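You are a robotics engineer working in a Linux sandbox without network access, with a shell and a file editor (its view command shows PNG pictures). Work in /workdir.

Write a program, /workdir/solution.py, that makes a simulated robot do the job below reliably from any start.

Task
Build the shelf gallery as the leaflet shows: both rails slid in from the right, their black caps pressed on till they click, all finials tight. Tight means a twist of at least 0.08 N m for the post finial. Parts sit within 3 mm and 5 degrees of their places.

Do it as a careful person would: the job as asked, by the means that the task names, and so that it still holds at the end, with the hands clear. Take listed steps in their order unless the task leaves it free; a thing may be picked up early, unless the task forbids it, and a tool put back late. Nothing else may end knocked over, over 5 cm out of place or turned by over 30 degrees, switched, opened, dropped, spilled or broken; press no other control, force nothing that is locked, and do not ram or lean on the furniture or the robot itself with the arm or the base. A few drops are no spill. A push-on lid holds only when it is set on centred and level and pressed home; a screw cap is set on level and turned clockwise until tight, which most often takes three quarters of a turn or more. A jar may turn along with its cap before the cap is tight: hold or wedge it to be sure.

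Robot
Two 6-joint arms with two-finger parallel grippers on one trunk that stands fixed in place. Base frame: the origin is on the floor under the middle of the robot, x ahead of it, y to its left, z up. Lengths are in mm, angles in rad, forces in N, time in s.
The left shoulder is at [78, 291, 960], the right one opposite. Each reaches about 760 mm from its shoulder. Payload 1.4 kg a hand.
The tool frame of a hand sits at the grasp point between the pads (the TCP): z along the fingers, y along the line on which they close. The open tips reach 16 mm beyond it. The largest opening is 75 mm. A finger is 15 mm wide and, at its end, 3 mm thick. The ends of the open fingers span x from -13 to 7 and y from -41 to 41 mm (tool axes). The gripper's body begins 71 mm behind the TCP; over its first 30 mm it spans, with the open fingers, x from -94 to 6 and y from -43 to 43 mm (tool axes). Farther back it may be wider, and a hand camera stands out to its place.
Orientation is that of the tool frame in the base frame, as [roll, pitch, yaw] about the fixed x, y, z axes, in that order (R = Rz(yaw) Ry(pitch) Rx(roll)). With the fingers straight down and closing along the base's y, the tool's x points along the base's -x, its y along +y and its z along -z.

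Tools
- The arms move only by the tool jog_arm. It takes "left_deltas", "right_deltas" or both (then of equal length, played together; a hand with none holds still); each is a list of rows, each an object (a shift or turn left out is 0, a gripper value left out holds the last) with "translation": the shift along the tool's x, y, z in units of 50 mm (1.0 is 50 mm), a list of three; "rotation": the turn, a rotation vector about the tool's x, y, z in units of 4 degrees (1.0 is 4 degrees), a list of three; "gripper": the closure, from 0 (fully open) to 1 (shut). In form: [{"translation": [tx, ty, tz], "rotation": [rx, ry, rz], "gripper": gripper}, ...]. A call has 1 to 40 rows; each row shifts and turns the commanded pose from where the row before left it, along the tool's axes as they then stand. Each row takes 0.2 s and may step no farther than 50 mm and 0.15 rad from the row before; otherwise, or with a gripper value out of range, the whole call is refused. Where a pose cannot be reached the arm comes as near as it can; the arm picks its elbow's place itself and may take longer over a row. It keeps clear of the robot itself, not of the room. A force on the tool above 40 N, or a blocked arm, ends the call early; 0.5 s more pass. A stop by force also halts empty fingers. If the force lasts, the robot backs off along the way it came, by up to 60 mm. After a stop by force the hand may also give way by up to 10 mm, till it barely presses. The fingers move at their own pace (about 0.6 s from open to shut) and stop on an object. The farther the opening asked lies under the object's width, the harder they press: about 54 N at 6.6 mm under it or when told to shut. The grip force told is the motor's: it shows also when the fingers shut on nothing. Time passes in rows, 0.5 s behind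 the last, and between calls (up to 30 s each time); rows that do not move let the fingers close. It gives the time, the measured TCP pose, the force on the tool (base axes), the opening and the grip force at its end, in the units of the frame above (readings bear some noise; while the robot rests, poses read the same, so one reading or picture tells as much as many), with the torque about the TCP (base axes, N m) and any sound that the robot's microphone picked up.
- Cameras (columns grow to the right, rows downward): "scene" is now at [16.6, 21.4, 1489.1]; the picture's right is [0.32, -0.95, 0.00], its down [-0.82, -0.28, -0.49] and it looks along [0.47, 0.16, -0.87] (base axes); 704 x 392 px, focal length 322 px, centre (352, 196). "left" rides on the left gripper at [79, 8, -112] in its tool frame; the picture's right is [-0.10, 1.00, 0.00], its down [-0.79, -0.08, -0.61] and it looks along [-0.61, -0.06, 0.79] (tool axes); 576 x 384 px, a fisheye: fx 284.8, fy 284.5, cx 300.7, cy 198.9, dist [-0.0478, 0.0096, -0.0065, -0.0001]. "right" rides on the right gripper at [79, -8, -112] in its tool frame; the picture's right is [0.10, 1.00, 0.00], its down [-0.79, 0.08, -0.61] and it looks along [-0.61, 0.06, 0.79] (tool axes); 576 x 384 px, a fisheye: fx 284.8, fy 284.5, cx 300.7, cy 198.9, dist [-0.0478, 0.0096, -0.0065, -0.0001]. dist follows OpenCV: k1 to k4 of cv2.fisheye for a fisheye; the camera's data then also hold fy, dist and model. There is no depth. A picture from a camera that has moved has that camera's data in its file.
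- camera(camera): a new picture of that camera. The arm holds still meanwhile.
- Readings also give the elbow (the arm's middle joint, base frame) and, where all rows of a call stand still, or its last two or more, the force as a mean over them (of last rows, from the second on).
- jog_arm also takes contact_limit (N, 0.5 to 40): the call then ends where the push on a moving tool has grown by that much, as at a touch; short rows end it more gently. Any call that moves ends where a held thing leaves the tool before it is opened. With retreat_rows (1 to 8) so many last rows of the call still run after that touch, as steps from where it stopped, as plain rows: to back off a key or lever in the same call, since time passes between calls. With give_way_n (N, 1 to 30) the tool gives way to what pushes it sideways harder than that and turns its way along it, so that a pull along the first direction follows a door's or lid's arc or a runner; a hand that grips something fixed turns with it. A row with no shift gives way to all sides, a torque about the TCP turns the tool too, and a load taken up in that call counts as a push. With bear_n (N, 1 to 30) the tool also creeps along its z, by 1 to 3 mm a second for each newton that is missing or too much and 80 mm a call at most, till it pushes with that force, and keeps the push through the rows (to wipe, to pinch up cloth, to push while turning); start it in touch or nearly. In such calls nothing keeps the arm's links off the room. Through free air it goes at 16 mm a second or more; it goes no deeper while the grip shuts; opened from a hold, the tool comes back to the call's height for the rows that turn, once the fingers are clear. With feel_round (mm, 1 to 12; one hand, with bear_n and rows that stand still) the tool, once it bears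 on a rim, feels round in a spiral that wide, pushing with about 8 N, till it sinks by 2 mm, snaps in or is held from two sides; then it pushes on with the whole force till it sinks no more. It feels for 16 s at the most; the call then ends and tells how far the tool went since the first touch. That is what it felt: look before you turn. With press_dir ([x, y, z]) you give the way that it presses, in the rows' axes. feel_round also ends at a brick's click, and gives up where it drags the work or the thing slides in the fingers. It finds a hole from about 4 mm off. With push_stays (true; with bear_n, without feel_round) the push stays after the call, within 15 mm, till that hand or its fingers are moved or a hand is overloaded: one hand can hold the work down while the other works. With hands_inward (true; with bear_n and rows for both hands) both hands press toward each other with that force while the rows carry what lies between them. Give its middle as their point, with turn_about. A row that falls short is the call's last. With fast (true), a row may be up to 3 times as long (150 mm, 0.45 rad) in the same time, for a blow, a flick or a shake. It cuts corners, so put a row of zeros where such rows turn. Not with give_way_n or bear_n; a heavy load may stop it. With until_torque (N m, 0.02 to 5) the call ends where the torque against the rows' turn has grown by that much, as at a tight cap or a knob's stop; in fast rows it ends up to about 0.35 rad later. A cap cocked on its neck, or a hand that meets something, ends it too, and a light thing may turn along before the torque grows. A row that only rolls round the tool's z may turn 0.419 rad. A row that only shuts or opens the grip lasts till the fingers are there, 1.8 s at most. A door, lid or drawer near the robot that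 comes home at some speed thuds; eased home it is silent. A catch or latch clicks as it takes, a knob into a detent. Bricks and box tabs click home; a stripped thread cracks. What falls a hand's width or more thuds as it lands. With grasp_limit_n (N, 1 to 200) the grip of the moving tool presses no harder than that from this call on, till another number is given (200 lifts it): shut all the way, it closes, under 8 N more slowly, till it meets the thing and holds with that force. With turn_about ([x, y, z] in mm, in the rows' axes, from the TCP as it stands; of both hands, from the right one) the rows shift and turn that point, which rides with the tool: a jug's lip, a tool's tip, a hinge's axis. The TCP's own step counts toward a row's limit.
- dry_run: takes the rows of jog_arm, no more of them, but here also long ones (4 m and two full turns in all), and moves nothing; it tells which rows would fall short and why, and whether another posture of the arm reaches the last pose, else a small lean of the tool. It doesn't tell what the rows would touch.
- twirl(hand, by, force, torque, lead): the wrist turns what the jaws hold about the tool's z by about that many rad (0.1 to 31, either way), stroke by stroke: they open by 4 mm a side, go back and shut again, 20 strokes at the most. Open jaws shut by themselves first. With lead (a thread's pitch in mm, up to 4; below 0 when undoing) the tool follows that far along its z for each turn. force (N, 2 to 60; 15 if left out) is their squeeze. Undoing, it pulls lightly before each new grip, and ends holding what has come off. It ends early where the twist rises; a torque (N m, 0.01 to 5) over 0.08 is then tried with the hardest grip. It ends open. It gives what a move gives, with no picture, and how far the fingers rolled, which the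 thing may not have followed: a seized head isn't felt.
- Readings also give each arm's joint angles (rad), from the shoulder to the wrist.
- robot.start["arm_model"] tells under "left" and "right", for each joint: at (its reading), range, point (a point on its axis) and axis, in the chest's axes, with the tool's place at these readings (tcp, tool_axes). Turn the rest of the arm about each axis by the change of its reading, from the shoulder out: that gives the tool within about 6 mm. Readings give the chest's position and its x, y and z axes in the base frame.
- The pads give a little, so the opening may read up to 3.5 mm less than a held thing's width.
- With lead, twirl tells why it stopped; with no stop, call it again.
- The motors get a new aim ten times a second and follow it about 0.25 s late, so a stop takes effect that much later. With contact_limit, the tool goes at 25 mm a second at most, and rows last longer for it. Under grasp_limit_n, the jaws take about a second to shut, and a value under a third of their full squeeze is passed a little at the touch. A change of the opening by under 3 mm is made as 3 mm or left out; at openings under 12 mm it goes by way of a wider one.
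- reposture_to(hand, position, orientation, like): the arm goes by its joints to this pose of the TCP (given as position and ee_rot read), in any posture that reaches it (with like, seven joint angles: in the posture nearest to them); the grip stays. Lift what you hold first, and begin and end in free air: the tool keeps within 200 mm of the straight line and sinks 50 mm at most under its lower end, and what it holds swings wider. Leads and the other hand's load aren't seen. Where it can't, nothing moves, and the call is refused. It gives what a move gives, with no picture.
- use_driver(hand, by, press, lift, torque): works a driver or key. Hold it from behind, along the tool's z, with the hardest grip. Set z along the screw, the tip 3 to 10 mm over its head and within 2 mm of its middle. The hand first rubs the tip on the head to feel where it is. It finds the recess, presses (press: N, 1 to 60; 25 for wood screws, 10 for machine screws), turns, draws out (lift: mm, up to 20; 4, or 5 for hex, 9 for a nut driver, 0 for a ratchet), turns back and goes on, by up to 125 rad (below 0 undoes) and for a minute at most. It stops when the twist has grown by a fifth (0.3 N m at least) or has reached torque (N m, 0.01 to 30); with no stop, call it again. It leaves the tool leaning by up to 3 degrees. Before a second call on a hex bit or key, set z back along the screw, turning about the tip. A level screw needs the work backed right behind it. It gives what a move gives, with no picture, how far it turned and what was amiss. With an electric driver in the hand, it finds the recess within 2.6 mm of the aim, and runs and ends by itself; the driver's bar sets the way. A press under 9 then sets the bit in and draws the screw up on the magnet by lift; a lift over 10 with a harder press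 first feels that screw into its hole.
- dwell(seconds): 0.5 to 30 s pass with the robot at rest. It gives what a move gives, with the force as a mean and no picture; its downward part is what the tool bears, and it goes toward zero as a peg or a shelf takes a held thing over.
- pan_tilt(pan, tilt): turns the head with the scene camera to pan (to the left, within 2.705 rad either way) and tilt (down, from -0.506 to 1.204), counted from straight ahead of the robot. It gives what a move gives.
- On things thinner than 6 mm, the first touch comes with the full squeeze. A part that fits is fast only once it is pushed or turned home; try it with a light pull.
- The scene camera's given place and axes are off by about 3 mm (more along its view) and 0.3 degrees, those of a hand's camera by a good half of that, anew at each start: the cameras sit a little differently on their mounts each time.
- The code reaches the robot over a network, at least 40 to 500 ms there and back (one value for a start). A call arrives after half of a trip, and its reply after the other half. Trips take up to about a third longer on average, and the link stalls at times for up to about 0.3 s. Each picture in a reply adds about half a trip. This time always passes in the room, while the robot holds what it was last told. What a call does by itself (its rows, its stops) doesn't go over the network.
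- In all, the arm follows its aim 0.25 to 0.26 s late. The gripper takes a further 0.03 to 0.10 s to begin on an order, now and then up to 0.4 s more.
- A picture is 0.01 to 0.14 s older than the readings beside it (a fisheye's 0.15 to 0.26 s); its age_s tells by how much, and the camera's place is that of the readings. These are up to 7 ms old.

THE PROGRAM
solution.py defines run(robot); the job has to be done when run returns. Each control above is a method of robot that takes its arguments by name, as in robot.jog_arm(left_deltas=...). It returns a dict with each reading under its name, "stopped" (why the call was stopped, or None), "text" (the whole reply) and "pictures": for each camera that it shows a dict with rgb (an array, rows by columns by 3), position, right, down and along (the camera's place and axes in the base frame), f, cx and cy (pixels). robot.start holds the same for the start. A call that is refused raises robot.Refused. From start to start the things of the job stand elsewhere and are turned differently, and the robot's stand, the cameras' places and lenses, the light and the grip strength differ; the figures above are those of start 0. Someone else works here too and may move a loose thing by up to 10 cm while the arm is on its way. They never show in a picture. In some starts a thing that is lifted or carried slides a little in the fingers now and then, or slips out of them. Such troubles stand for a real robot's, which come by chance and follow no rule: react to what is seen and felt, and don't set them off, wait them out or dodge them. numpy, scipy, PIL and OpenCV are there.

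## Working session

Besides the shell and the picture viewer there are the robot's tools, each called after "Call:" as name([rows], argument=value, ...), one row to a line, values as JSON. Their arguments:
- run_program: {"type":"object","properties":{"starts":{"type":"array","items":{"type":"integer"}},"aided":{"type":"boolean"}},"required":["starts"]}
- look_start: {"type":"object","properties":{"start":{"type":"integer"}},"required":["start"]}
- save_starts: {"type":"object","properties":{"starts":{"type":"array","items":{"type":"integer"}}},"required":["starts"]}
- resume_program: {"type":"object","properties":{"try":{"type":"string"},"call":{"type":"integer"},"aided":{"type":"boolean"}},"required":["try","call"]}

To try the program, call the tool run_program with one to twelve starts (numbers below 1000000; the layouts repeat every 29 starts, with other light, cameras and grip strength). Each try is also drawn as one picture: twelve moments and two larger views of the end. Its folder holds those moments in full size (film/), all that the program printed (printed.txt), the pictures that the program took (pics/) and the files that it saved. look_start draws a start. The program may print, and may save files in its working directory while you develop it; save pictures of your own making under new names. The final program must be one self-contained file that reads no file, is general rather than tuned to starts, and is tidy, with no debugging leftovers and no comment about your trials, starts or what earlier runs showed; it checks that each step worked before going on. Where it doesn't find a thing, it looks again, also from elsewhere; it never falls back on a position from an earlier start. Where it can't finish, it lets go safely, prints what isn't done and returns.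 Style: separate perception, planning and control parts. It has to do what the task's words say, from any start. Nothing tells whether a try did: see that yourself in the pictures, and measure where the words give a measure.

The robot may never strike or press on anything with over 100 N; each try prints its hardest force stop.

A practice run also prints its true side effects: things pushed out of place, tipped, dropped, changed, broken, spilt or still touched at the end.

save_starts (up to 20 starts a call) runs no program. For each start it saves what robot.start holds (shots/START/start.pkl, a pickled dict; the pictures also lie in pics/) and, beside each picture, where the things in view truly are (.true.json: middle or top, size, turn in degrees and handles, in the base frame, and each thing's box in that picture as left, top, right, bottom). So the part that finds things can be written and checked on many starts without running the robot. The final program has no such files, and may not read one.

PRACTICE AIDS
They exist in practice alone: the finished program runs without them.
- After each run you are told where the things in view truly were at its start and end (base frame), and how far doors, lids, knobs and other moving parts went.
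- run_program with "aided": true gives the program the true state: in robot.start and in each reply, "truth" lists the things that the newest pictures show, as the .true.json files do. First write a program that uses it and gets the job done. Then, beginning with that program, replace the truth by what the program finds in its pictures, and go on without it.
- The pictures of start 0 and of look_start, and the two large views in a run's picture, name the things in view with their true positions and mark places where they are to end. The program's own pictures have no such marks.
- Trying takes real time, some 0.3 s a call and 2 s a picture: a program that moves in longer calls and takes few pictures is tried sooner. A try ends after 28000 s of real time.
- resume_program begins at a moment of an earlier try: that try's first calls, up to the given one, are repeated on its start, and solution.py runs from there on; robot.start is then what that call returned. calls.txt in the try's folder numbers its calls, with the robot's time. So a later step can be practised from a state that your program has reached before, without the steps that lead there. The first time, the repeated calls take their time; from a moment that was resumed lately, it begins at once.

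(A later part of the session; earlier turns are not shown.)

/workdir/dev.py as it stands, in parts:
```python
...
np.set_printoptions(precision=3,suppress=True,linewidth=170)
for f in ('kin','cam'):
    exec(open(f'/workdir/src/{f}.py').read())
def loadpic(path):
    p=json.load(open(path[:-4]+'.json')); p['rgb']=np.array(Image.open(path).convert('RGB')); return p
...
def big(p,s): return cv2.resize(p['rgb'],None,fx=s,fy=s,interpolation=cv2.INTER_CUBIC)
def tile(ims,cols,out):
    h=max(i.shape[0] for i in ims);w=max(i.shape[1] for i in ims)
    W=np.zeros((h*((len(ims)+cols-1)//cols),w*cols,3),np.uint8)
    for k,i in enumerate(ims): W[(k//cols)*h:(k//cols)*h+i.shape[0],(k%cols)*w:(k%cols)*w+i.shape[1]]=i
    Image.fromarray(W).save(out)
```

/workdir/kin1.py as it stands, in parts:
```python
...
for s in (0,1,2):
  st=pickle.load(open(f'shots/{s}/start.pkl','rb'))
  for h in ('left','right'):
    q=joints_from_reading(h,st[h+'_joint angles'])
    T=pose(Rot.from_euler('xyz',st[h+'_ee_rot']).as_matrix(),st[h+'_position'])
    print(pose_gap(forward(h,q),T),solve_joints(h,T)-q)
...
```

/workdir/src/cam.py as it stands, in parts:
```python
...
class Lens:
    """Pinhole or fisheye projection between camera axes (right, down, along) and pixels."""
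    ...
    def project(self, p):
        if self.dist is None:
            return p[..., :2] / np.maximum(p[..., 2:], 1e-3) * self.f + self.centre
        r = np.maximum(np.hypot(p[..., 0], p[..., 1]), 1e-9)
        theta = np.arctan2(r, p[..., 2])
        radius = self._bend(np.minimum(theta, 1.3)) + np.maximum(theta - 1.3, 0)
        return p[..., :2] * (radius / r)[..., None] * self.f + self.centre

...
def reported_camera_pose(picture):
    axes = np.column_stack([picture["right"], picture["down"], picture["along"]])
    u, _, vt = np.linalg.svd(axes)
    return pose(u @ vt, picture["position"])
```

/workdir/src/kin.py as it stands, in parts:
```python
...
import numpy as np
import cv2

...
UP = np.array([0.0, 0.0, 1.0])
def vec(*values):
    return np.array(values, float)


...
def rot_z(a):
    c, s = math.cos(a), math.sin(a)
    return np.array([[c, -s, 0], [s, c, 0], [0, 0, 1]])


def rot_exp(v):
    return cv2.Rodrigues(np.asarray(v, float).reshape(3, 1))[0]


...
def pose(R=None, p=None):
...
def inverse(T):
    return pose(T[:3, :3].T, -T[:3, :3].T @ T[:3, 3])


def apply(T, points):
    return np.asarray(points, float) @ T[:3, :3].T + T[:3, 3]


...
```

View /workdir/v/a.png

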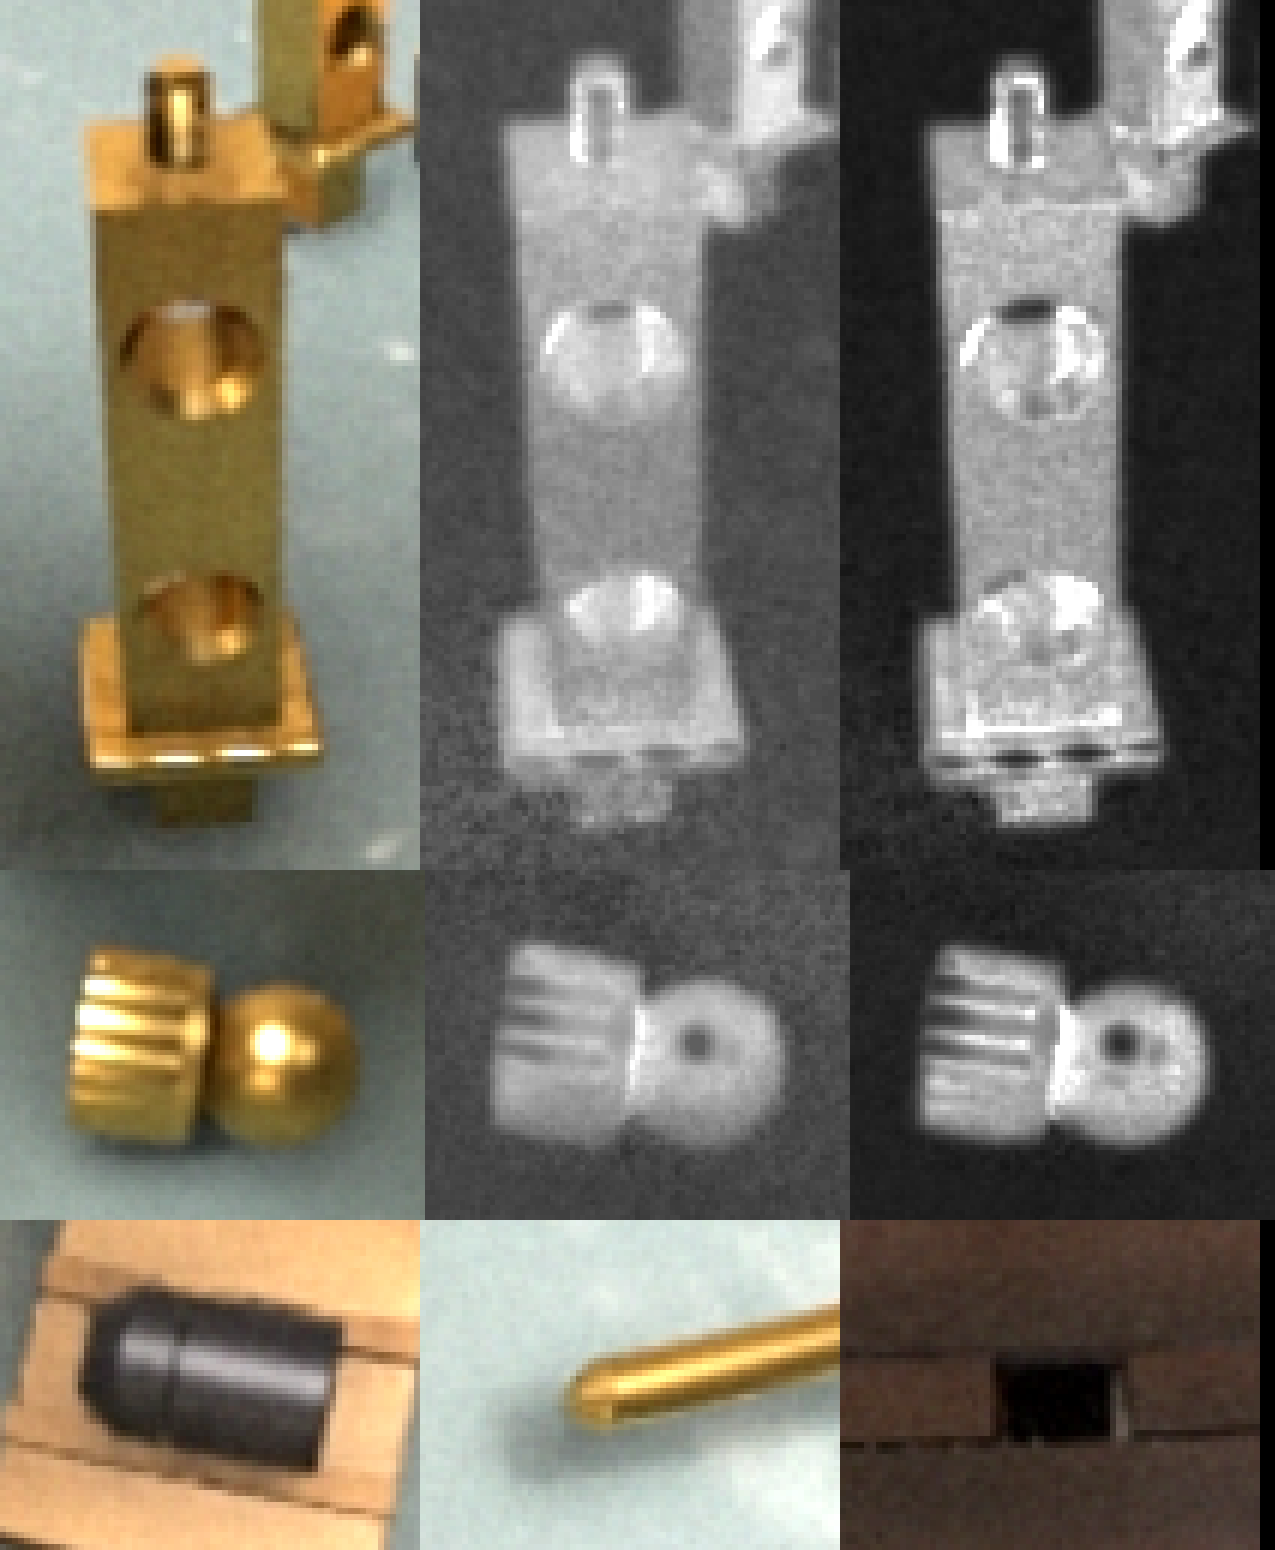

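```bash
cd /workdir; cat > src/solid.py <<'E'


# ----------------------------------------------------------------------------
# Perception: shapes made of convex solids, and the edges they show to a camera
# ----------------------------------------------------------------------------
class Solid:
    """Convex hull of some points, with its face planes and edges."""

    def __init__(self, points):
        points = np.asarray(points, float)
        hull = ConvexHull(points)
        self.corners = points[hull.vertices]
        self.planes = hull.equations[np.unique(hull.equations.round(4), axis=0, return_index=True)[1]]
        self.middle = (points.min(0) + points.max(0)) / 2
        self.radius = np.linalg.norm(points - self.middle, axis=1).max()
        normals, edges = hull.equations[:, :3], []
        for i, (simplex, neighbours) in enumerate(zip(hull.simplices, hull.neighbors)):
            for k, j in enumerate(neighbours):
                if j > i and normals[i] @ normals[j] < 0.99999:
                    a, b = np.delete(simplex, k)
                    edges.append((points[a], points[b], normals[i], normals[j]))
        self.edges = np.array(edges)

    def entry(self, eye, rays, grow=0.0):
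        """Ray parameter at which each ray from `eye` enters the solid (inf where it misses)."""
        out = np.full(len(rays), np.inf)
        to_middle = self.middle - eye
        along = rays @ to_middle / np.linalg.norm(rays, axis=1)
        near = np.flatnonzero(to_middle @ to_middle - along ** 2 < (self.radius + 2 * abs(grow)) ** 2)
        if len(near):
            height = self.planes[:, :3] @ eye + self.planes[:, 3] - grow
            rate = rays[near] @ self.planes[:, :3].T
            t = -height / np.where(np.abs(rate) < 1e-9, 1e-9, rate)
            first = np.where(rate <= -1e-9, t, -np.inf).max(1)
            last = np.where(rate > -1e-9, t, np.inf).min(1)
            out[near] = np.where((first < last) & (last > 0), first, np.inf)
        return out

    def distance(self, points):
        """Lower bound of the points' distance from the solid; negative inside."""
        return (points @ self.planes[:, :3].T + self.planes[:, 3]).max(-1)


def box(x, y, z):
    return Solid([(a, b, c) for a in x for b in y for c in z])


def square_bar(side, z0, z1):
    return box((-side / 2, side / 2), (-side / 2, side / 2), (z0, z1))


def ring(radius, z, count=24):
    a = (np.arange(count) + 0.5) * 2 * math.pi / count
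    return np.column_stack([radius * np.cos(a), radius * np.sin(a), np.full(count, z)])


def turned(*profile, count=24):
    """Solid of revolution about z from (radius, z) pairs."""
    return Solid(np.vstack([ring(r * (1 + 3.3 / count ** 2), z, count) for r, z in profile]))


def ball(radius, z):
    return turned(*[(radius * math.sin(a), z - radius * math.cos(a)) for a in np.linspace(0.15, math.pi - 0.15, 12)])


OUTLINE, CREASE, DARK_MARK, ANY_MARK = range(4)


class Shape:
    """Solids of one material, and marks: closed lines (points, face normal, kind) on their faces."""

    def __init__(self, material, solids, marks=()):
        self.material, self.solids = material, solids
        self.edges = np.vstack([s.edges for s in solids])
        self.inner = np.vstack([np.tile(s.corners.mean(0), (len(s.edges), 1)) for s in solids])
        self.sharp = np.einsum("ij,ij->i", self.edges[:, 2], self.edges[:, 3]) < 0.5
        self.kinds = np.full(len(self.edges), CREASE)
        for points, normal, kind in marks:
            n = len(points)
            normals = np.tile(normal, (n, 1))
            self.edges = np.vstack([self.edges, np.stack([points, np.roll(points, 1, 0), normals, normals], 1)])
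            self.inner = np.vstack([self.inner, np.tile(points.mean(0), (n, 1))])
            self.sharp = np.concatenate([self.sharp, np.ones(n, bool)])
            self.kinds = np.concatenate([self.kinds, np.full(n, kind)])
        self.corners = np.vstack([s.corners for s in solids])
        self.middle = (self.corners.min(0) + self.corners.max(0)) / 2
        self.radius = np.linalg.norm(self.corners - self.middle, axis=1).max()

    def entry(self, eye, rays, grow=0.0):
        return np.min([s.entry(eye, rays, grow) for s in self.solids], axis=0)

    def distance(self, points):
        return np.min([s.distance(points) for s in self.solids], axis=0)

    def edge_samples(self, eye, spacing):
        """Points, tangents, inward directions, kinds and weights of the edges facing `eye`.

        `spacing` is the angle between samples as the eye sees them."""
        a, b, n1, n2 = (self.edges[:, k] for k in range(4))
        sight = eye - (a + b) / 2
        reach = np.linalg.norm(sight, axis=1)
        f1, f2 = np.einsum("ij,ij->i", sight, n1) / reach, np.einsum("ij,ij->i", sight, n2) / reach
        outline = (f1 > 0) != (f2 > 0)
        keep = np.flatnonzero(outline | (self.sharp & (np.minimum(f1, f2) > 0.12)))
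        span = np.linalg.norm(np.cross((b - a)[keep], sight[keep]), axis=1) / reach[keep] ** 2 / spacing
        count = np.clip(np.round(span).astype(int), 1, 120)
        index = np.repeat(keep, count)
        t = (np.arange(len(index)) - np.repeat(np.cumsum(count) - count, count) + 0.5) / np.repeat(count, count)
        tangents = (b - a)[index]
        points = a[index] + t[:, None] * tangents
        kinds = np.where(outline[index], OUTLINE, self.kinds[index])
        weights = np.minimum(np.repeat(span / count, count), 1.0)
        tangents = tangents / np.linalg.norm(tangents, axis=1, keepdims=True)
        return points, tangents, self.inner[index] - points, kinds, weights


def first_hit(bodies, rays, grow=0.0):
    """Nearest entry of camera rays into any of the (shape, pose in camera axes) bodies, and its index."""
    best, which = np.full(len(rays), np.inf), np.full(len(rays), -1)
    length = np.linalg.norm(rays, axis=1)
    for k, (shape, T) in enumerate(bodies):
        middle = apply(T, shape.middle)
        near = np.flatnonzero(middle @ middle - (rays @ middle / length) ** 2 < (shape.radius + 2 * abs(grow)) ** 2)
        if len(near):
            t = shape.entry(-T[:3, :3].T @ T[:3, 3], rays[near] @ T[:3, :3], grow)
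            closer = t < best[near]
            best[near[closer]], which[near[closer]] = t[closer], k
    return best, which
E
cat > src/edges.py <<'E'


# ----------------------------------------------------------------------------
# Perception: colour channels of a picture, and fitting shapes to its edges
# ----------------------------------------------------------------------------
class Picture:
    """A picture with one channel per material that is high on that material and low around it."""

    def __init__(self, raw, table_tint=None):
        self.lens = Lens(raw)
        self.rgb = raw["rgb"].astype(np.float32)
        smooth = cv2.GaussianBlur(self.rgb, (0, 0), 0.6)
        log = np.log(smooth + 6)
        red, yellow = log[..., 0] - log[..., 1], log[..., 1] - log[..., 2]
        self.light = np.log(smooth.mean(2) + 6)
        self.tint, self.table_share = self._table_tint(red, yellow, self.light)
        if table_tint is not None and self.table_share < 0.08:
            self.tint = table_tint
        self.red, self.yellow = red - self.tint[0], yellow - self.tint[1]
        self.glare = np.clip((smooth[..., 0] - 200) / 45, 0, 1) * np.clip((smooth[..., 1] - 170) / 50, 0, 1)
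        self.blocked = np.zeros(red.shape, np.float32)
        if self.lens.dist is not None:
            v, u = np.indices(red.shape)
            self.blocked[np.hypot(u - self.lens.centre[0], v - self.lens.centre[1]) > 0.99 * self.lens.f[0]] = 1

    @staticmethod
    def _table_tint(red, yellow, light):
        """Log chroma of the blue-green table top: the least red of the picture's large areas."""
        lit = light[::3, ::3] > math.log(45)
        u, v = (cv2.blur(c, (3, 3))[::3, ::3][lit] for c in (red, yellow))
        if len(u) < 100:
            return vec(-0.13, 0.03), 0.0
        near = np.abs(u - np.percentile(u, 4)) < 0.04
        tint = vec(np.median(u[near]), np.median(v[near]))
        return tint, near.sum() / lit.size * (tint[0] < 0)

    def channel(self, material):
        if material == "brass":
            return np.maximum(np.minimum(self.yellow, 0.9), 0.7 * self.glare) / 0.25
        if material == "board":
            return np.minimum(self.red, 0.3) / 0.1
        if material == "wood":
            return np.minimum(self.red + self.yellow, 0.8) / 0.3
        return -self.light / 0.35


def read_along(image, uv):
    return cv2.remap(image, uv[..., 0].astype(np.float32), uv[..., 1].astype(np.float32), cv2.INTER_LINEAR,
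                     borderMode=cv2.BORDER_REPLICATE)


class EdgeMatches:
    """Samples on a shape's visible edges, each with the picture's edges found along its normal."""

    CANDIDATES = 4

    def __init__(self, picture, shape, T, others, reach, spacing=4.0):
        lens = self.lens = picture.lens
        eye = -T[:3, :3].T @ T[:3, 3]
        points, tangents, inward, kinds, weights = shape.edge_samples(eye, spacing / lens.f[0])
        rays = apply(T, points)
        uv = lens.project(rays)
        along = lens.project(rays + 0.2 * tangents @ T[:3, :3].T) - uv
        along /= np.maximum(np.linalg.norm(along, axis=1, keepdims=True), 1e-9)
        normals = along[:, ::-1] * vec(1, -1)
        inward /= np.linalg.norm(inward, axis=1, keepdims=True)
        normals[np.einsum("ij,ij->i", lens.project(rays + 0.2 * inward @ T[:3, :3].T) - uv, normals) > 0] *= -1
        keep = (rays[:, 2] > 5) & (uv > 3).all(1) & (uv < vec(lens.width - 4, lens.height - 4)).all(1)
        if keep.any():
            keep &= read_along(picture.blocked, uv[:, None])[:, 0] < 0.01
        index = np.flatnonzero(keep)
        index = index[shape.entry(eye, points[index] - eye, -0.15) > 0.999]
        index = index[first_hit(others, rays[index], 0.3)[0] > 0.99]
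        kin = [(shape, T)] + [body for body in others if body[0].material == shape.material]
        backed = first_hit(kin, lens.rays(uv[index] + 2.0 * normals[index]))[1] >= 0
        self.points, self.uv, self.normals, self.weights = points[index], uv[index], normals[index], weights[index]
        self.kinds = np.where(backed & (kinds[index] == OUTLINE), CREASE, kinds[index])
        self.weights = self.weights * vec(1.0, 0.35, 1.0, 0.5)[self.kinds]
        self.offsets = np.zeros((len(index), self.CANDIDATES))
        self.scores = np.zeros((len(index), self.CANDIDATES))
        if len(index):
            self._search(picture, shape.material, reach)

    def _search(self, picture, material, reach):
        steps = np.arange(-reach - 3, reach + 3.01, 0.5)
        line = self.uv[:, None] + steps[None, :, None] * self.normals[:, None]
        side = self.normals[:, None, ::-1] * vec(1, -1)

        def profile(image):
            return (read_along(image, line - side) + read_along(image, line) + read_along(image, line + side)) / 3

        def drop(values):
            return (values[:, 0:-12] + values[:, 2:-10] - values[:, 10:-2] - values[:, 12:]) / 2

        rgb = profile(picture.rgb)
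        slope = np.linalg.norm(rgb[:, 7:-3] - rgb[:, 3:-7], axis=2)
        left, here, right = slope[:, :-2], slope[:, 1:-1], slope[:, 2:]
        level = (rgb[:, 2:-10] + rgb[:, 10:-2]).mean(2) / 2
        strength = np.clip(here / (4 + 0.3 * level) - 0.25, 0, 1)
        score = strength.copy()
        outline, dark = self.kinds == OUTLINE, self.kinds == DARK_MARK
        score[outline] = (np.clip(drop(profile(picture.channel(material))) - 0.15, 0, 1) * np.sqrt(strength))[outline]
        score[dark] = np.clip(-drop(profile(picture.light)) / 0.6 - 0.2, 0, 1)[dark]
        score *= (here >= left) & (here > right) & (read_along(picture.blocked, line)[:, 6:-6] < 0.01)
        best = np.argsort(-score, axis=1)[:, :self.CANDIDATES]
        rows = np.arange(len(score))[:, None]
        bend = np.minimum(left + right - 2 * here, -1e-6)
        shift = np.clip(0.5 * (left - right) / bend, -0.5, 0.5)
        self.offsets = steps[6:-6][best] + 0.5 * shift[rows, best]
        self.scores = score[rows, best]

    def moved(self, T):
        """How far (px) each sample has moved along its normal with the shape at pose T."""
        return np.einsum("ij,ij->i", self.lens.project(apply(T, self.points)) - self.uv, self.normals)

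    def pull(self, moved, sigma):
        """Offset that each sample is drawn to, and the support (0 to 1) that it has there."""
        like = self.scores * np.exp(-0.5 * ((self.offsets - moved[:, None]) / sigma) ** 2)
        sharp = like ** 2
        return (sharp * self.offsets).sum(1) / (sharp.sum(1) + 1e-12), like.max(1, initial=0)


class Sighting:
    """A shape in a picture; `place` gives its pose in camera axes for the fit's parameters."""

    def __init__(self, picture, shape, place, others=()):
        self.picture, self.shape, self.place, self.others = picture, shape, place, list(others)


class Fit:
    """Parameters (zero-mean, with prior covariance) that lay the sightings' edges on the pictures'."""

    EDGE_NOISE = 1.2

    def __init__(self, sightings, prior, start=None, reaches=(8, 4, 2.5), spacing=4.0):
        prior = np.asarray(prior, float)
        prior = np.diag(prior ** 2) if prior.ndim == 1 else prior
        self.prior_info = np.linalg.inv(prior)
        self.steps = np.minimum(np.sqrt(np.diag(prior)) * 1e-3, 1e-3)
        self.x = np.zeros(len(prior)) if start is None else np.array(start, float)
        self.sightings = sightings
        for reach in reaches:
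            self.matches = [EdgeMatches(s.picture, s.shape, s.place(self.x), s.others, reach, spacing)
                            for s in sightings]
            self._settle([max(reach * k, 0.8) for k in (0.7, 0.5, 0.35, 0.25, 0.25)])
        self.support, self.extent = [], []
        for s, m in zip(sightings, self.matches):
            self.support.append(m.pull(m.moved(s.place(self.x)), 1.0)[1] @ m.weights)
            self.extent.append(m.weights.sum())
        self.share = sum(self.support) / max(sum(self.extent), 1e-6)
        self.covariance = np.linalg.inv(self.info + self.prior_info)
        self.surprise = self.x @ self.prior_info @ self.x

    def _settle(self, sigmas):
        origin = self.x.copy()
        moved, slopes = [], []
        for s, m in zip(self.sightings, self.matches):
            T = s.place(origin)
            moved.append(m.moved(T))
            slope = np.zeros((len(m.points), len(origin)))
            for k, h in enumerate(self.steps):
                nudged = origin.copy()
                nudged[k] += h
                N = s.place(nudged)
                if not np.array_equal(N, T):
                    slope[:, k] = (m.moved(N) - moved[-1]) / h
            slopes.append(slope)
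        for sigma in sigmas:
            self.info, gradient = np.zeros_like(self.prior_info), -self.prior_info @ self.x
            for m, base, slope in zip(self.matches, moved, slopes):
                now = base + slope @ (self.x - origin)
                target, support = m.pull(now, sigma)
                w = m.weights * support / (support + 0.25) / max(self.EDGE_NOISE, sigma) ** 2
                self.info += (slope * w[:, None]).T @ slope
                gradient += slope.T @ (w * (target - now))
            self.x = self.x + np.linalg.solve(self.info + self.prior_info, gradient)


def twist(x):
    """Pose for a shift x[:3] and a rotation vector x[3:6]."""
    return pose(rot_exp(x[3:6]), x[:3])
E
sed -i 's/^import cv2$/import cv2\nfrom scipy.spatial import ConvexHull/' src/kin.py
sed -i "s/for f in ('kin','cam'):/for f in ('kin','cam','solid','edges'):/" dev.py
cat >> dev.py <<'E'
def drawfit(img,m,T,s,found=True):
    uv=m.lens.project(apply(T,m.points)); sup=m.pull(m.moved(T),1.0)[1]
    for p,k,w in zip(uv,m.kinds,sup):
        c=(0,255,0) if w>0.4 else ((255,255,0) if w>0.15 else (255,0,0))
        if k!=0: c=(0,200,255) if w>0.4 else ((255,0,255))
        cv2.circle(img,tuple(np.round(((p+.5)*s-.5)*16).astype(int)),14,c,-1,cv2.LINE_AA,4)
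E
cat > t4.py <<'E'
from dev import *
# rectified top view of the board in scene pictures, using the truth
ims=[]
for s in (2,11,17,24,27):
    p=loadpic(f'shots/{s}/pics/000_scene.png'); L=Lens(p); C=reported_camera_pose(p)
    t=[t for t in json.load(open(f'shots/{s}/pics/000_scene.true.json'))['things'] if 'board' in t['name']][0]
    T=pose(rot_z(math.radians(t['yaw'])),t['centre'])
    X,Y=np.meshgrid(np.arange(-220,220,1/3),np.arange(20,-90,-1/3))
    uv=L.project(apply(inverse(C)@T,np.stack([X,Y,X*0+12],-1)))
    im=cv2.remap(p['rgb'],uv[...,0].astype('f4'),uv[...,1].astype('f4'),cv2.INTER_CUBIC)
    im=np.clip(im*1.8,0,255).astype('u1')
    for x in (-200,-160,-80,0,80,160,200): cv2.line(im,((x+220)*3,0),((x+220)*3,330),(0,255,0))
    for y in (-45,-70): cv2.line(im,(0,(20-y)*3),(1320,(20-y)*3),(0,255,0))
    ims.append(im[90:])
tile(ims,1,'v/a.png')
ims=[]
d=pickle.load(open('runs/007_start2/cal.pkl','rb'))['log']
for e in d[60:100]:
    if e['r']['left_finger_gap']<70: print(e['r']['left_finger_gap'],end=' ')
sel=[d[61]]+[e for e in d[85:100] if e['r']['left_finger_gap']<70][:5]
tile([np.clip(big(e['p'],1.35)[::-1,::-1].astype('f4')**.6*11,0,255).astype('u1') for e in sel],2,'v/b.png')
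E
python3 t4.py
```

```text
6.8 0.0 45.0 22.9 8.1 0.0 45.0 22.9 
```

View /workdir/v/a.png

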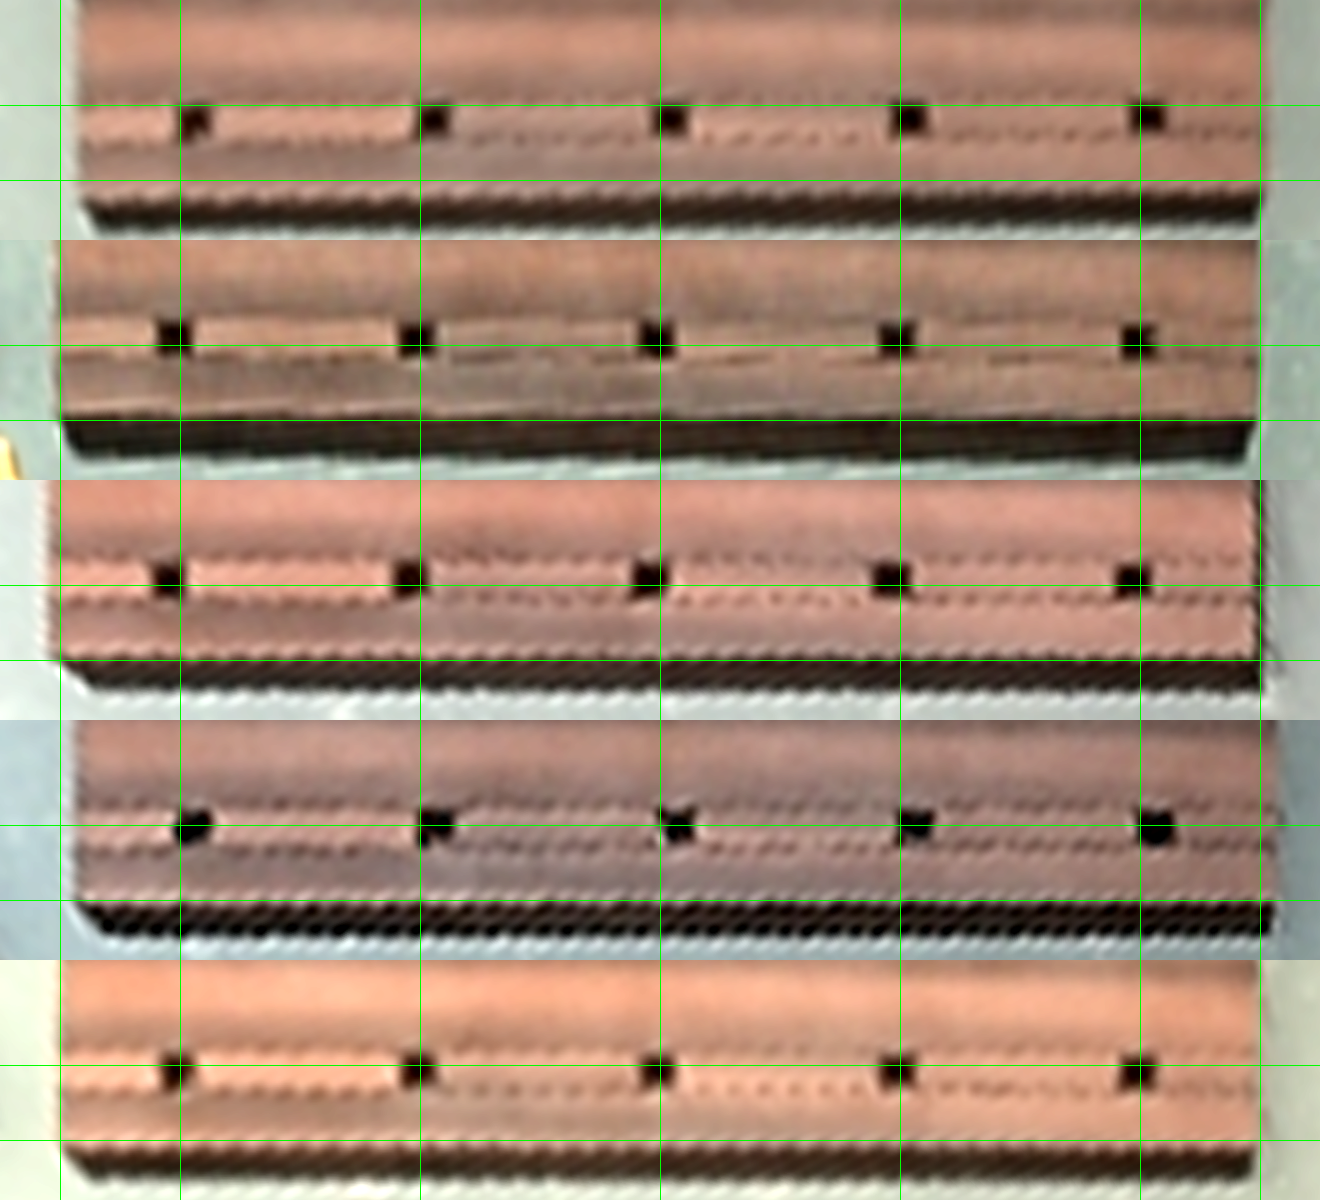

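View /workdir/v/b.png

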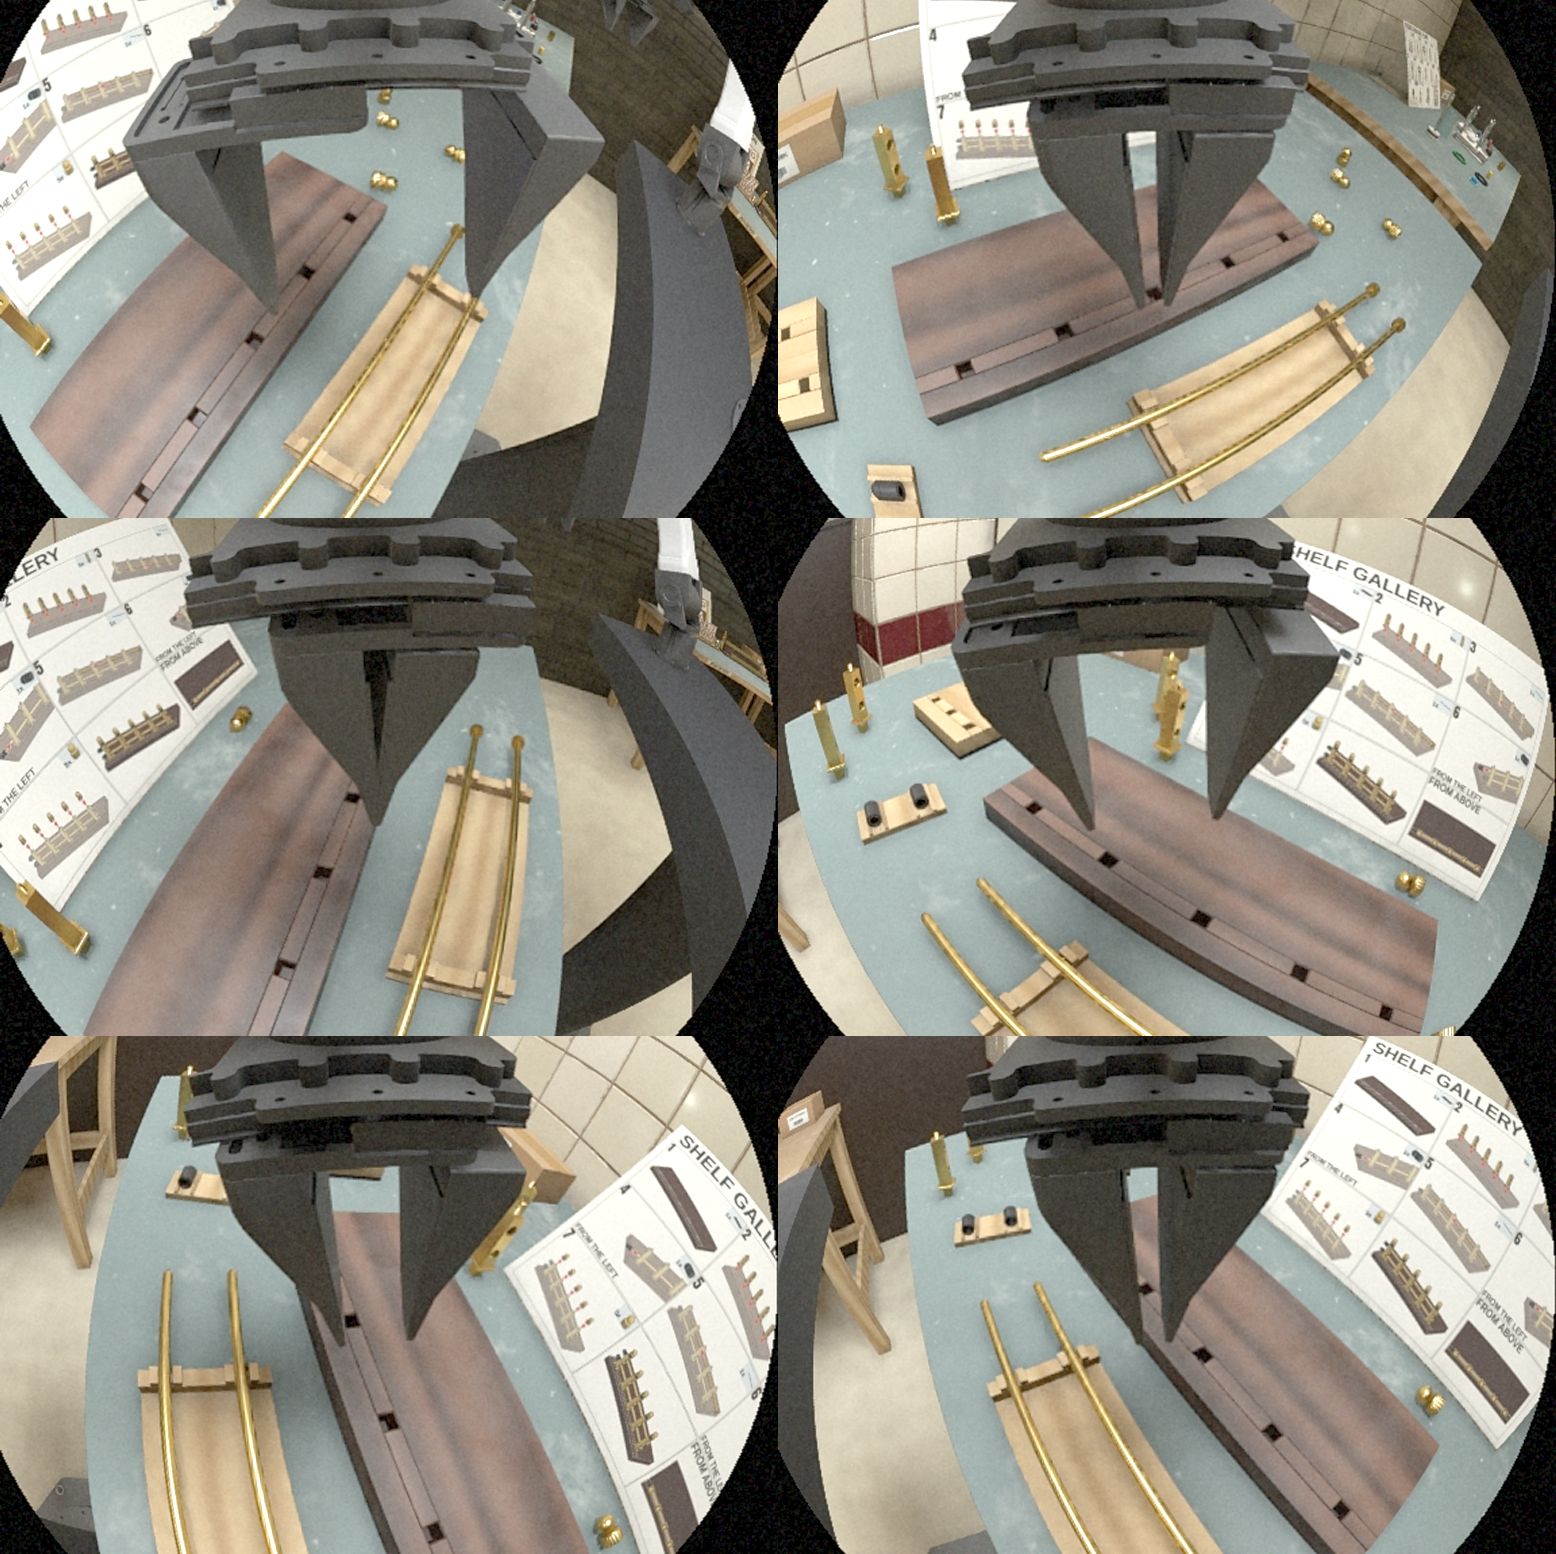

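```bash
cd /workdir; cat > t5.py <<'E'
from dev import *
for side in ('left','right'):
    A=[];Ts=[]
    for s in range(29):
        st=pickle.load(open(f'shots/{s}/start.pkl','rb')); p=st['pictures'][side]
        A.append(p['rgb'].astype('f4'))
        from scipy.spatial.transform import Rotation as Rot
        T=pose(Rot.from_euler('xyz',st[side+'_ee_rot']).as_matrix(),st[side+'_position'])
        Ts.append(inverse(T)@reported_camera_pose(p))
    print(side,np.mean(Ts,0).round(4).tolist())
d=pickle.load(open('runs/007_start2/cal.pkl','rb'))['log']
A=np.array([e['p']['rgb'] for e in d if e['side']=='left' and e['r']['left_finger_gap']>70 and e['tag']=='rand']).astype('f4').mean(0)
s=3.6
x0,x1,y0,y1=110,510,135,384
im=cv2.resize(np.clip(A**.75*7,0,255)[y0:y1,x0:x1],None,fx=s,fy=s,interpolation=cv2.INTER_CUBIC).clip(0,255).astype('u1')
for x in range(120,x1,20):
    for y in range(140,y1,20):
        cv2.circle(im,(int((x-x0+.5)*s),int((y-y0+.5)*s)),1,(255,0,0),-1)
    cv2.putText(im,str(x),(int((x-x0)*s)-12,12),0,.4,(255,0,0))
for y in range(140,y1,20): cv2.putText(im,str(y),(0,int((y-y0)*s)+4),0,.4,(255,0,0))
Image.fromarray(im).save('v/a.png')
E
python3 t5.py
```

```text
left [[-0.0973, -0.787, -0.6092, 79.0177], [0.9953, -0.077, -0.0594, 7.6969], [-0.0002, -0.6121, 0.7908, -113.0215], [0.0, 0.0, 0.0, 1.0]]
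right [[0.0975, -0.7869, -0.6093, 78.9478], [0.9952, 0.0771, 0.0597, -7.7503], [-0.0, -0.6122, 0.7907, -113.1335], [0.0, 0.0, 0.0, 1.0]]
```

View /workdir/v/a.png

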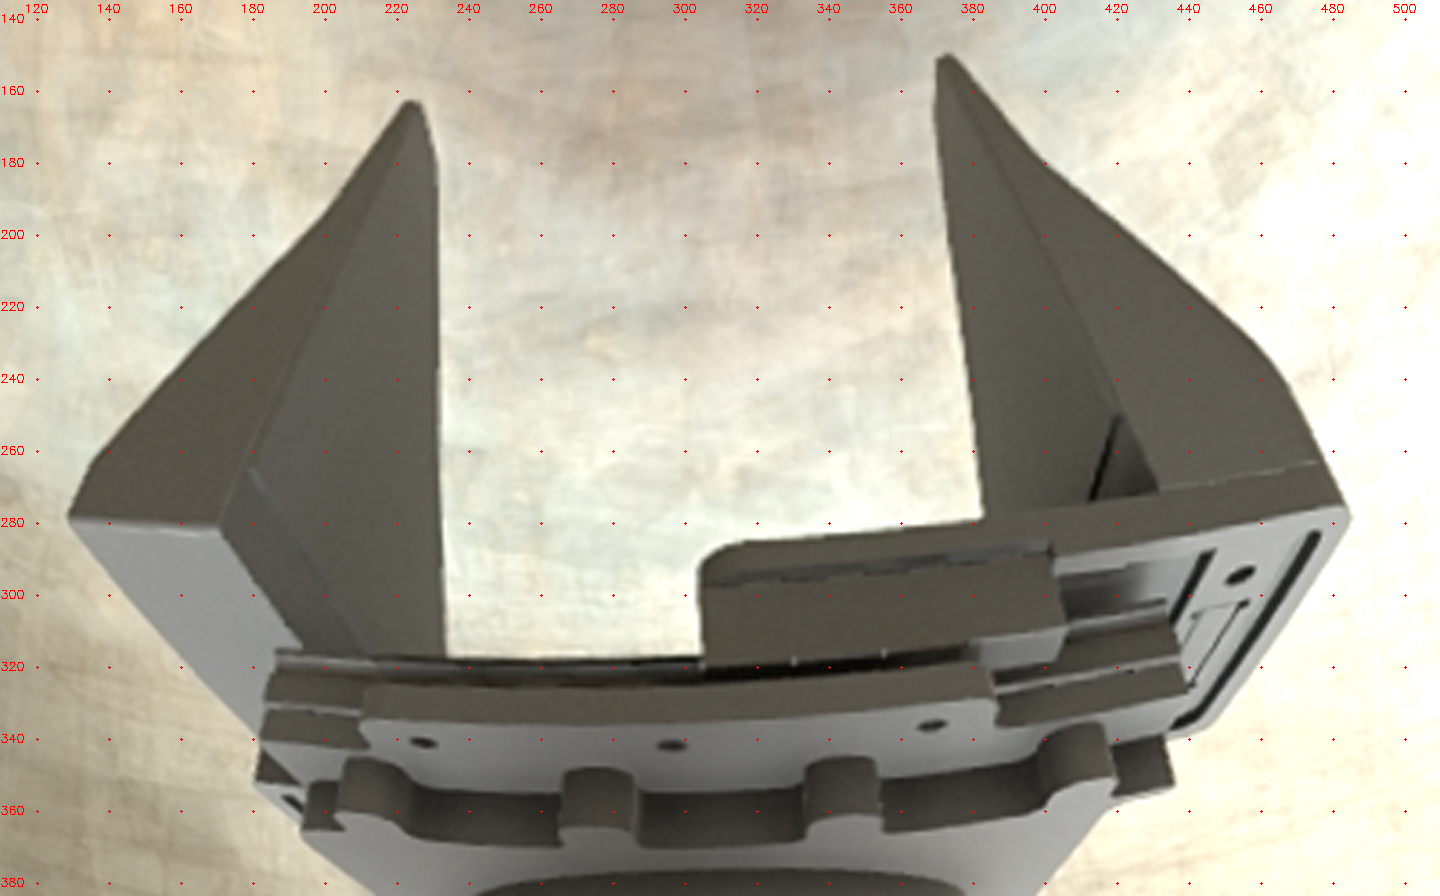

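```bash
cd /workdir; cat > t6.py <<'E'
from dev import *
p=loadpic('shots/0/pics/000_left.png'); L=Lens(p)
M=np.array([[-0.0973, -0.787, -0.6092, 79.0], [0.9953, -0.077, -0.0594, 7.7], [0, -0.6121, 0.7908, -113.1], [0.0, 0.0, 0.0, 1.0]])
def on(uv,y):
    d=M[:3,:3]@L.rays(np.array(uv,float)); return (M[:3,3]+d*(y-M[1,3])/d[1]).round(1)
def st(a,b):
    da=M[:3,:3]@L.rays(np.array(a,float)); db=M[:3,:3]@L.rays(np.array(b,float)); S=np.array([1,-1,1])
    oa=M[:3,3]*S; da=da*S; ob=M[:3,3]
    t=np.linalg.lstsq(np.array([da,-db]).T,ob-oa,rcond=None)[0]
    return ((oa+t[0]*da).round(1),(ob+t[1]*db).round(1))
for uv in ((224,163),(227,164),(231,182),(232,250),(234,317),(211,197),(171,282),(193,315)): print('A',uv,on(uv,-37.5))
for uv in ((372,151),(370,153),(370,167),(376,225),(384,279),(386,182),(432,271)): print('B',uv,on(uv,37.5))
for a,b in (((221,164),(375,150)),((198,196),(397,178)),((136,262),(468,245)),((129,278),(477,263)),((171,282),(432,271)),((186,315),(434,302)),((182,341),(440,326))): print(st(a,b))
for uv in ((485,276),(384,279),(305,288),(447,336)): 
    d=M[:3,:3]@L.rays(np.array(uv,float)); print(uv,[(M[:3,3]+d*(z-M[2,3])/d[2]).round(1) for z in (-58,-65,-71)])
E
python3 t6.py
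```

```text
A (224, 163) [ 12.1 -37.5   7.8]
A (227, 164) [  9.1 -37.5  11.8]
A (231, 182) [ -1.4 -37.5  10.4]
A (232, 250) [-24.3 -37.5 -17.9]
A (234, 317) [-43.5 -37.5 -46.8]
A (211, 197) [ 11.3 -37.5 -19.4]
A (171, 282) [ 16.7 -37.5 -68.4]
A (193, 315) [ -2.  -37.5 -69.3]
B (372, 151) [ 9.5 37.5 11.8]
B (370, 153) [ 5.9 37.5 16.2]
B (370, 167) [-2.  37.5 14.9]
B (376, 225) [-23.8  37.5  -7.5]
B (384, 279) [-34.6  37.5 -34.8]
B (386, 182) [ 10.1  37.5 -16.9]
B (432, 271) [ 18.4  37.5 -71. ]
(array([16.3, 36.1, -0.3]), array([16.6, 36.1, -0.1]))
(array([ 19.7,  37.9, -29.6]), array([ 20.4,  37.9, -29.2]))
(array([ 19.4,  52.4, -63.1]), array([ 18.6,  52.5, -64. ]))
(array([ 19.1,  52.7, -69.7]), array([ 18.2,  52.8, -71. ]))
(array([ 11.9,  40.9, -65. ]), array([ 11.3,  41. , -66. ]))
(array([-32.1,  58.1, -53.4]), array([-32.2,  58.1, -53.7]))
(array([-34.5,  58.4, -66.8]), array([-34. ,  58.4, -65.9]))
(485, 276) [array([-11.4,  75.8, -58. ]), array([  0.1,  67.2, -65. ]), array([  9.9,  59.7, -71. ])]
(384, 279) [array([ -0.9,  28.7, -58. ]), array([  9.2,  26. , -65. ]), array([ 17.9,  23.7, -71. ])]
(305, 288) [array([ -2.1,   1.4, -58. ]), array([  8.2,   2.2, -65. ]), array([ 17.1,   2.9, -71. ])]
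(447, 336) [array([-71.3,  77.8, -58. ]), array([-52.2,  68.9, -65. ]), array([-35.9,  61.3, -71. ])]
```

```bash
cd /workdir; cat >> t6.py <<'E'
print()
def onx(uv,x):
    d=M[:3,:3]@L.rays(np.array(uv,float)); return (M[:3,3]+d*(x-M[0,3])/d[0]).round(1)
for a,b in (((224,163),(372,151)),((221,164),(375,150)),((198,196),(397,178)),((136,262),(462,234)),((129,278),(477,263)),((171,282),(432,271)),((211,197),(386,182)),((129,278),(485,276))): print(onx(a,6.5),onx(b,6.5))
print(onx((305,288),6.5),onx((384,279),6.5))
E
python3 t6.py | tail -9
```

```text
[  6.5 -41.3  18. ] [ 6.5 38.8 17.2]
[  6.5 -42.9  17.3] [ 6.5 40.7 18.1]
[  6.5 -48.  -11. ] [ 6.5 45.  -9.3]
[  6.5 -65.3 -52.3] [  6.5  61.3 -48.4]
[  6.5 -65.3 -60.6] [  6.5  61.5 -62.9]
[  6.5 -44.9 -61.2] [  6.5  43.4 -62.7]
[  6.5 -40.7 -12.7] [  6.5  39.1 -11.9]
[  6.5 -65.3 -60.6] [  6.5  62.3 -68.9]
[  6.5   2.1 -63.8] [  6.5  26.7 -63.1]
```

```bash
cd /workdir; cat > src/parts.py <<'E'


# ----------------------------------------------------------------------------
# Perception: the kit's parts and the gripper, in their own frames (mm)
# ----------------------------------------------------------------------------
TABLE_Z = 730.0
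BOARD_TOP = 24.0
SOCKETS = np.array([(x, -45.0, BOARD_TOP) for x in (-160.0, -80.0, 0.0, 80.0, 160.0)])


def socket_mark(centre, side=12.6):
    return centre + vec((-1, -1, 0), (1, -1, 0), (1, 1, 0), (-1, 1, 0)) * side / 2, UP, DARK_MARK


BOARD = Shape("board", [box((-200, 200), (-70, 70), (0, BOARD_TOP))], [socket_mark(s) for s in SOCKETS])


def finger_shape(sign):
    tip = [(7, 0, 16), (7, 2.6, 16), (1, 0, 16), (1, 2.6, 16)]
    knee = [(7, 0, -11), (7, 8.3, -11), (-18, 0, -11), (-18, 8.3, -11)]
    heel = [(7, 0, -50), (7, 25.5, -50), (-46, 0, -50), (-46, 25.5, -50)]
    root = [(7, 0, -64), (7, 25.5, -64), (-60, 0, -64), (-60, 25.5, -64)]
    return Shape("black", [Solid(np.array(p) * vec(1, sign, 1)) for p in (tip + knee, knee + heel + root)])


FINGERS = {1: finger_shape(1), -1: finger_shape(-1)}
SLIDES = {1: Shape("black", [box((-60, 7), (-36, 25.5), (-70, -62.5))]),
          -1: Shape("black", [box((-80, -30), (-25.5, 36), (-70, -62.5))])}
PALM = Shape("black", [box((-94, 6), (-43, 43), (-110, -69))])
CAMERA_MOUNT = {side: pose(rot_z(s * 0.0975) @ vec((0, -0.7907, -0.6122), (1, 0, 0), (0, -0.6122, 0.7907)),
                           vec(79.0, s * 7.7, -113.1)) for side, s in (("left", 1), ("right", -1))}


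def gripper_bodies(gap):
    """The gripper's (shape, pose in tool axes) at an opening; the two fingers come first."""
    sides = [(sign, pose(p=vec(0, sign * gap / 2, 0))) for sign in (1, -1)]
    return [(FINGERS[s], T) for s, T in sides] + [(SLIDES[s], T) for s, T in sides] + [(PALM, np.eye(4))]


def paint(mask, lens, bodies):
    """Sets `mask` to 1 wherever the (shape, pose in camera axes) bodies appear."""
    for shape, T in bodies:
        for solid in shape.solids:
            a, b = solid.edges[:, 0], solid.edges[:, 1]
            t = np.linspace(0, 1, 5 if len(a) < 40 else 2)[:, None, None]
            points = apply(T, (a + t * (b - a)).reshape(-1, 3))
            points = points[points[:, 2] > 5]
            if len(points) > 2:
                uv = np.clip(lens.project(points), -2000, 2000)
                cv2.fillConvexPoly(mask, cv2.convexHull(np.round(uv * 16).astype(np.int32)), 1, shift=4)
    return mask
E
sed -i "s/'solid','edges')/'solid','edges','parts')/" dev.py
cat > t7.py <<'E'
from dev import *
print(CAMERA_MOUNT)
ims=[]
for run,k in ((2,61),(2,89),(2,90),(8,91),(8,125),(8,155)):
    e=pickle.load(open(f'runs/007_start{run}/cal.pkl','rb'))['log'][k]; side=e['side']
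    P=Picture(e['p']); Mi=inverse(CAMERA_MOUNT[side])
    m=paint(np.zeros(P.blocked.shape,'u1'),P.lens,[(s,Mi@T) for s,T in gripper_bodies(e['r'][side+'_finger_gap'])])
    im=np.clip(e['p']['rgb'].astype('f4')**.6*11,0,255).astype('u1')
    im[(cv2.dilate(m,np.ones((3,3)))>0)&(m==0)]=(255,0,0)
    ims.append(im[::-1,::-1])
tile(ims,3,'v/a.png')
E
python3 t7.py
```

```text
{'left': array([[  -0.097,   -0.787,   -0.609,   79.   ],
       [   0.995,   -0.077,   -0.06 ,    7.7  ],
       [   0.   ,   -0.612,    0.791, -113.1  ],
       [   0.   ,    0.   ,    0.   ,    1.   ]]), 'right': array([[   0.097,   -0.787,   -0.609,   79.   ],
       [   0.995,    0.077,    0.06 ,   -7.7  ],
       [   0.   ,   -0.612,    0.791, -113.1  ],
       [   0.   ,    0.   ,    0.   ,    1.   ]])}
```

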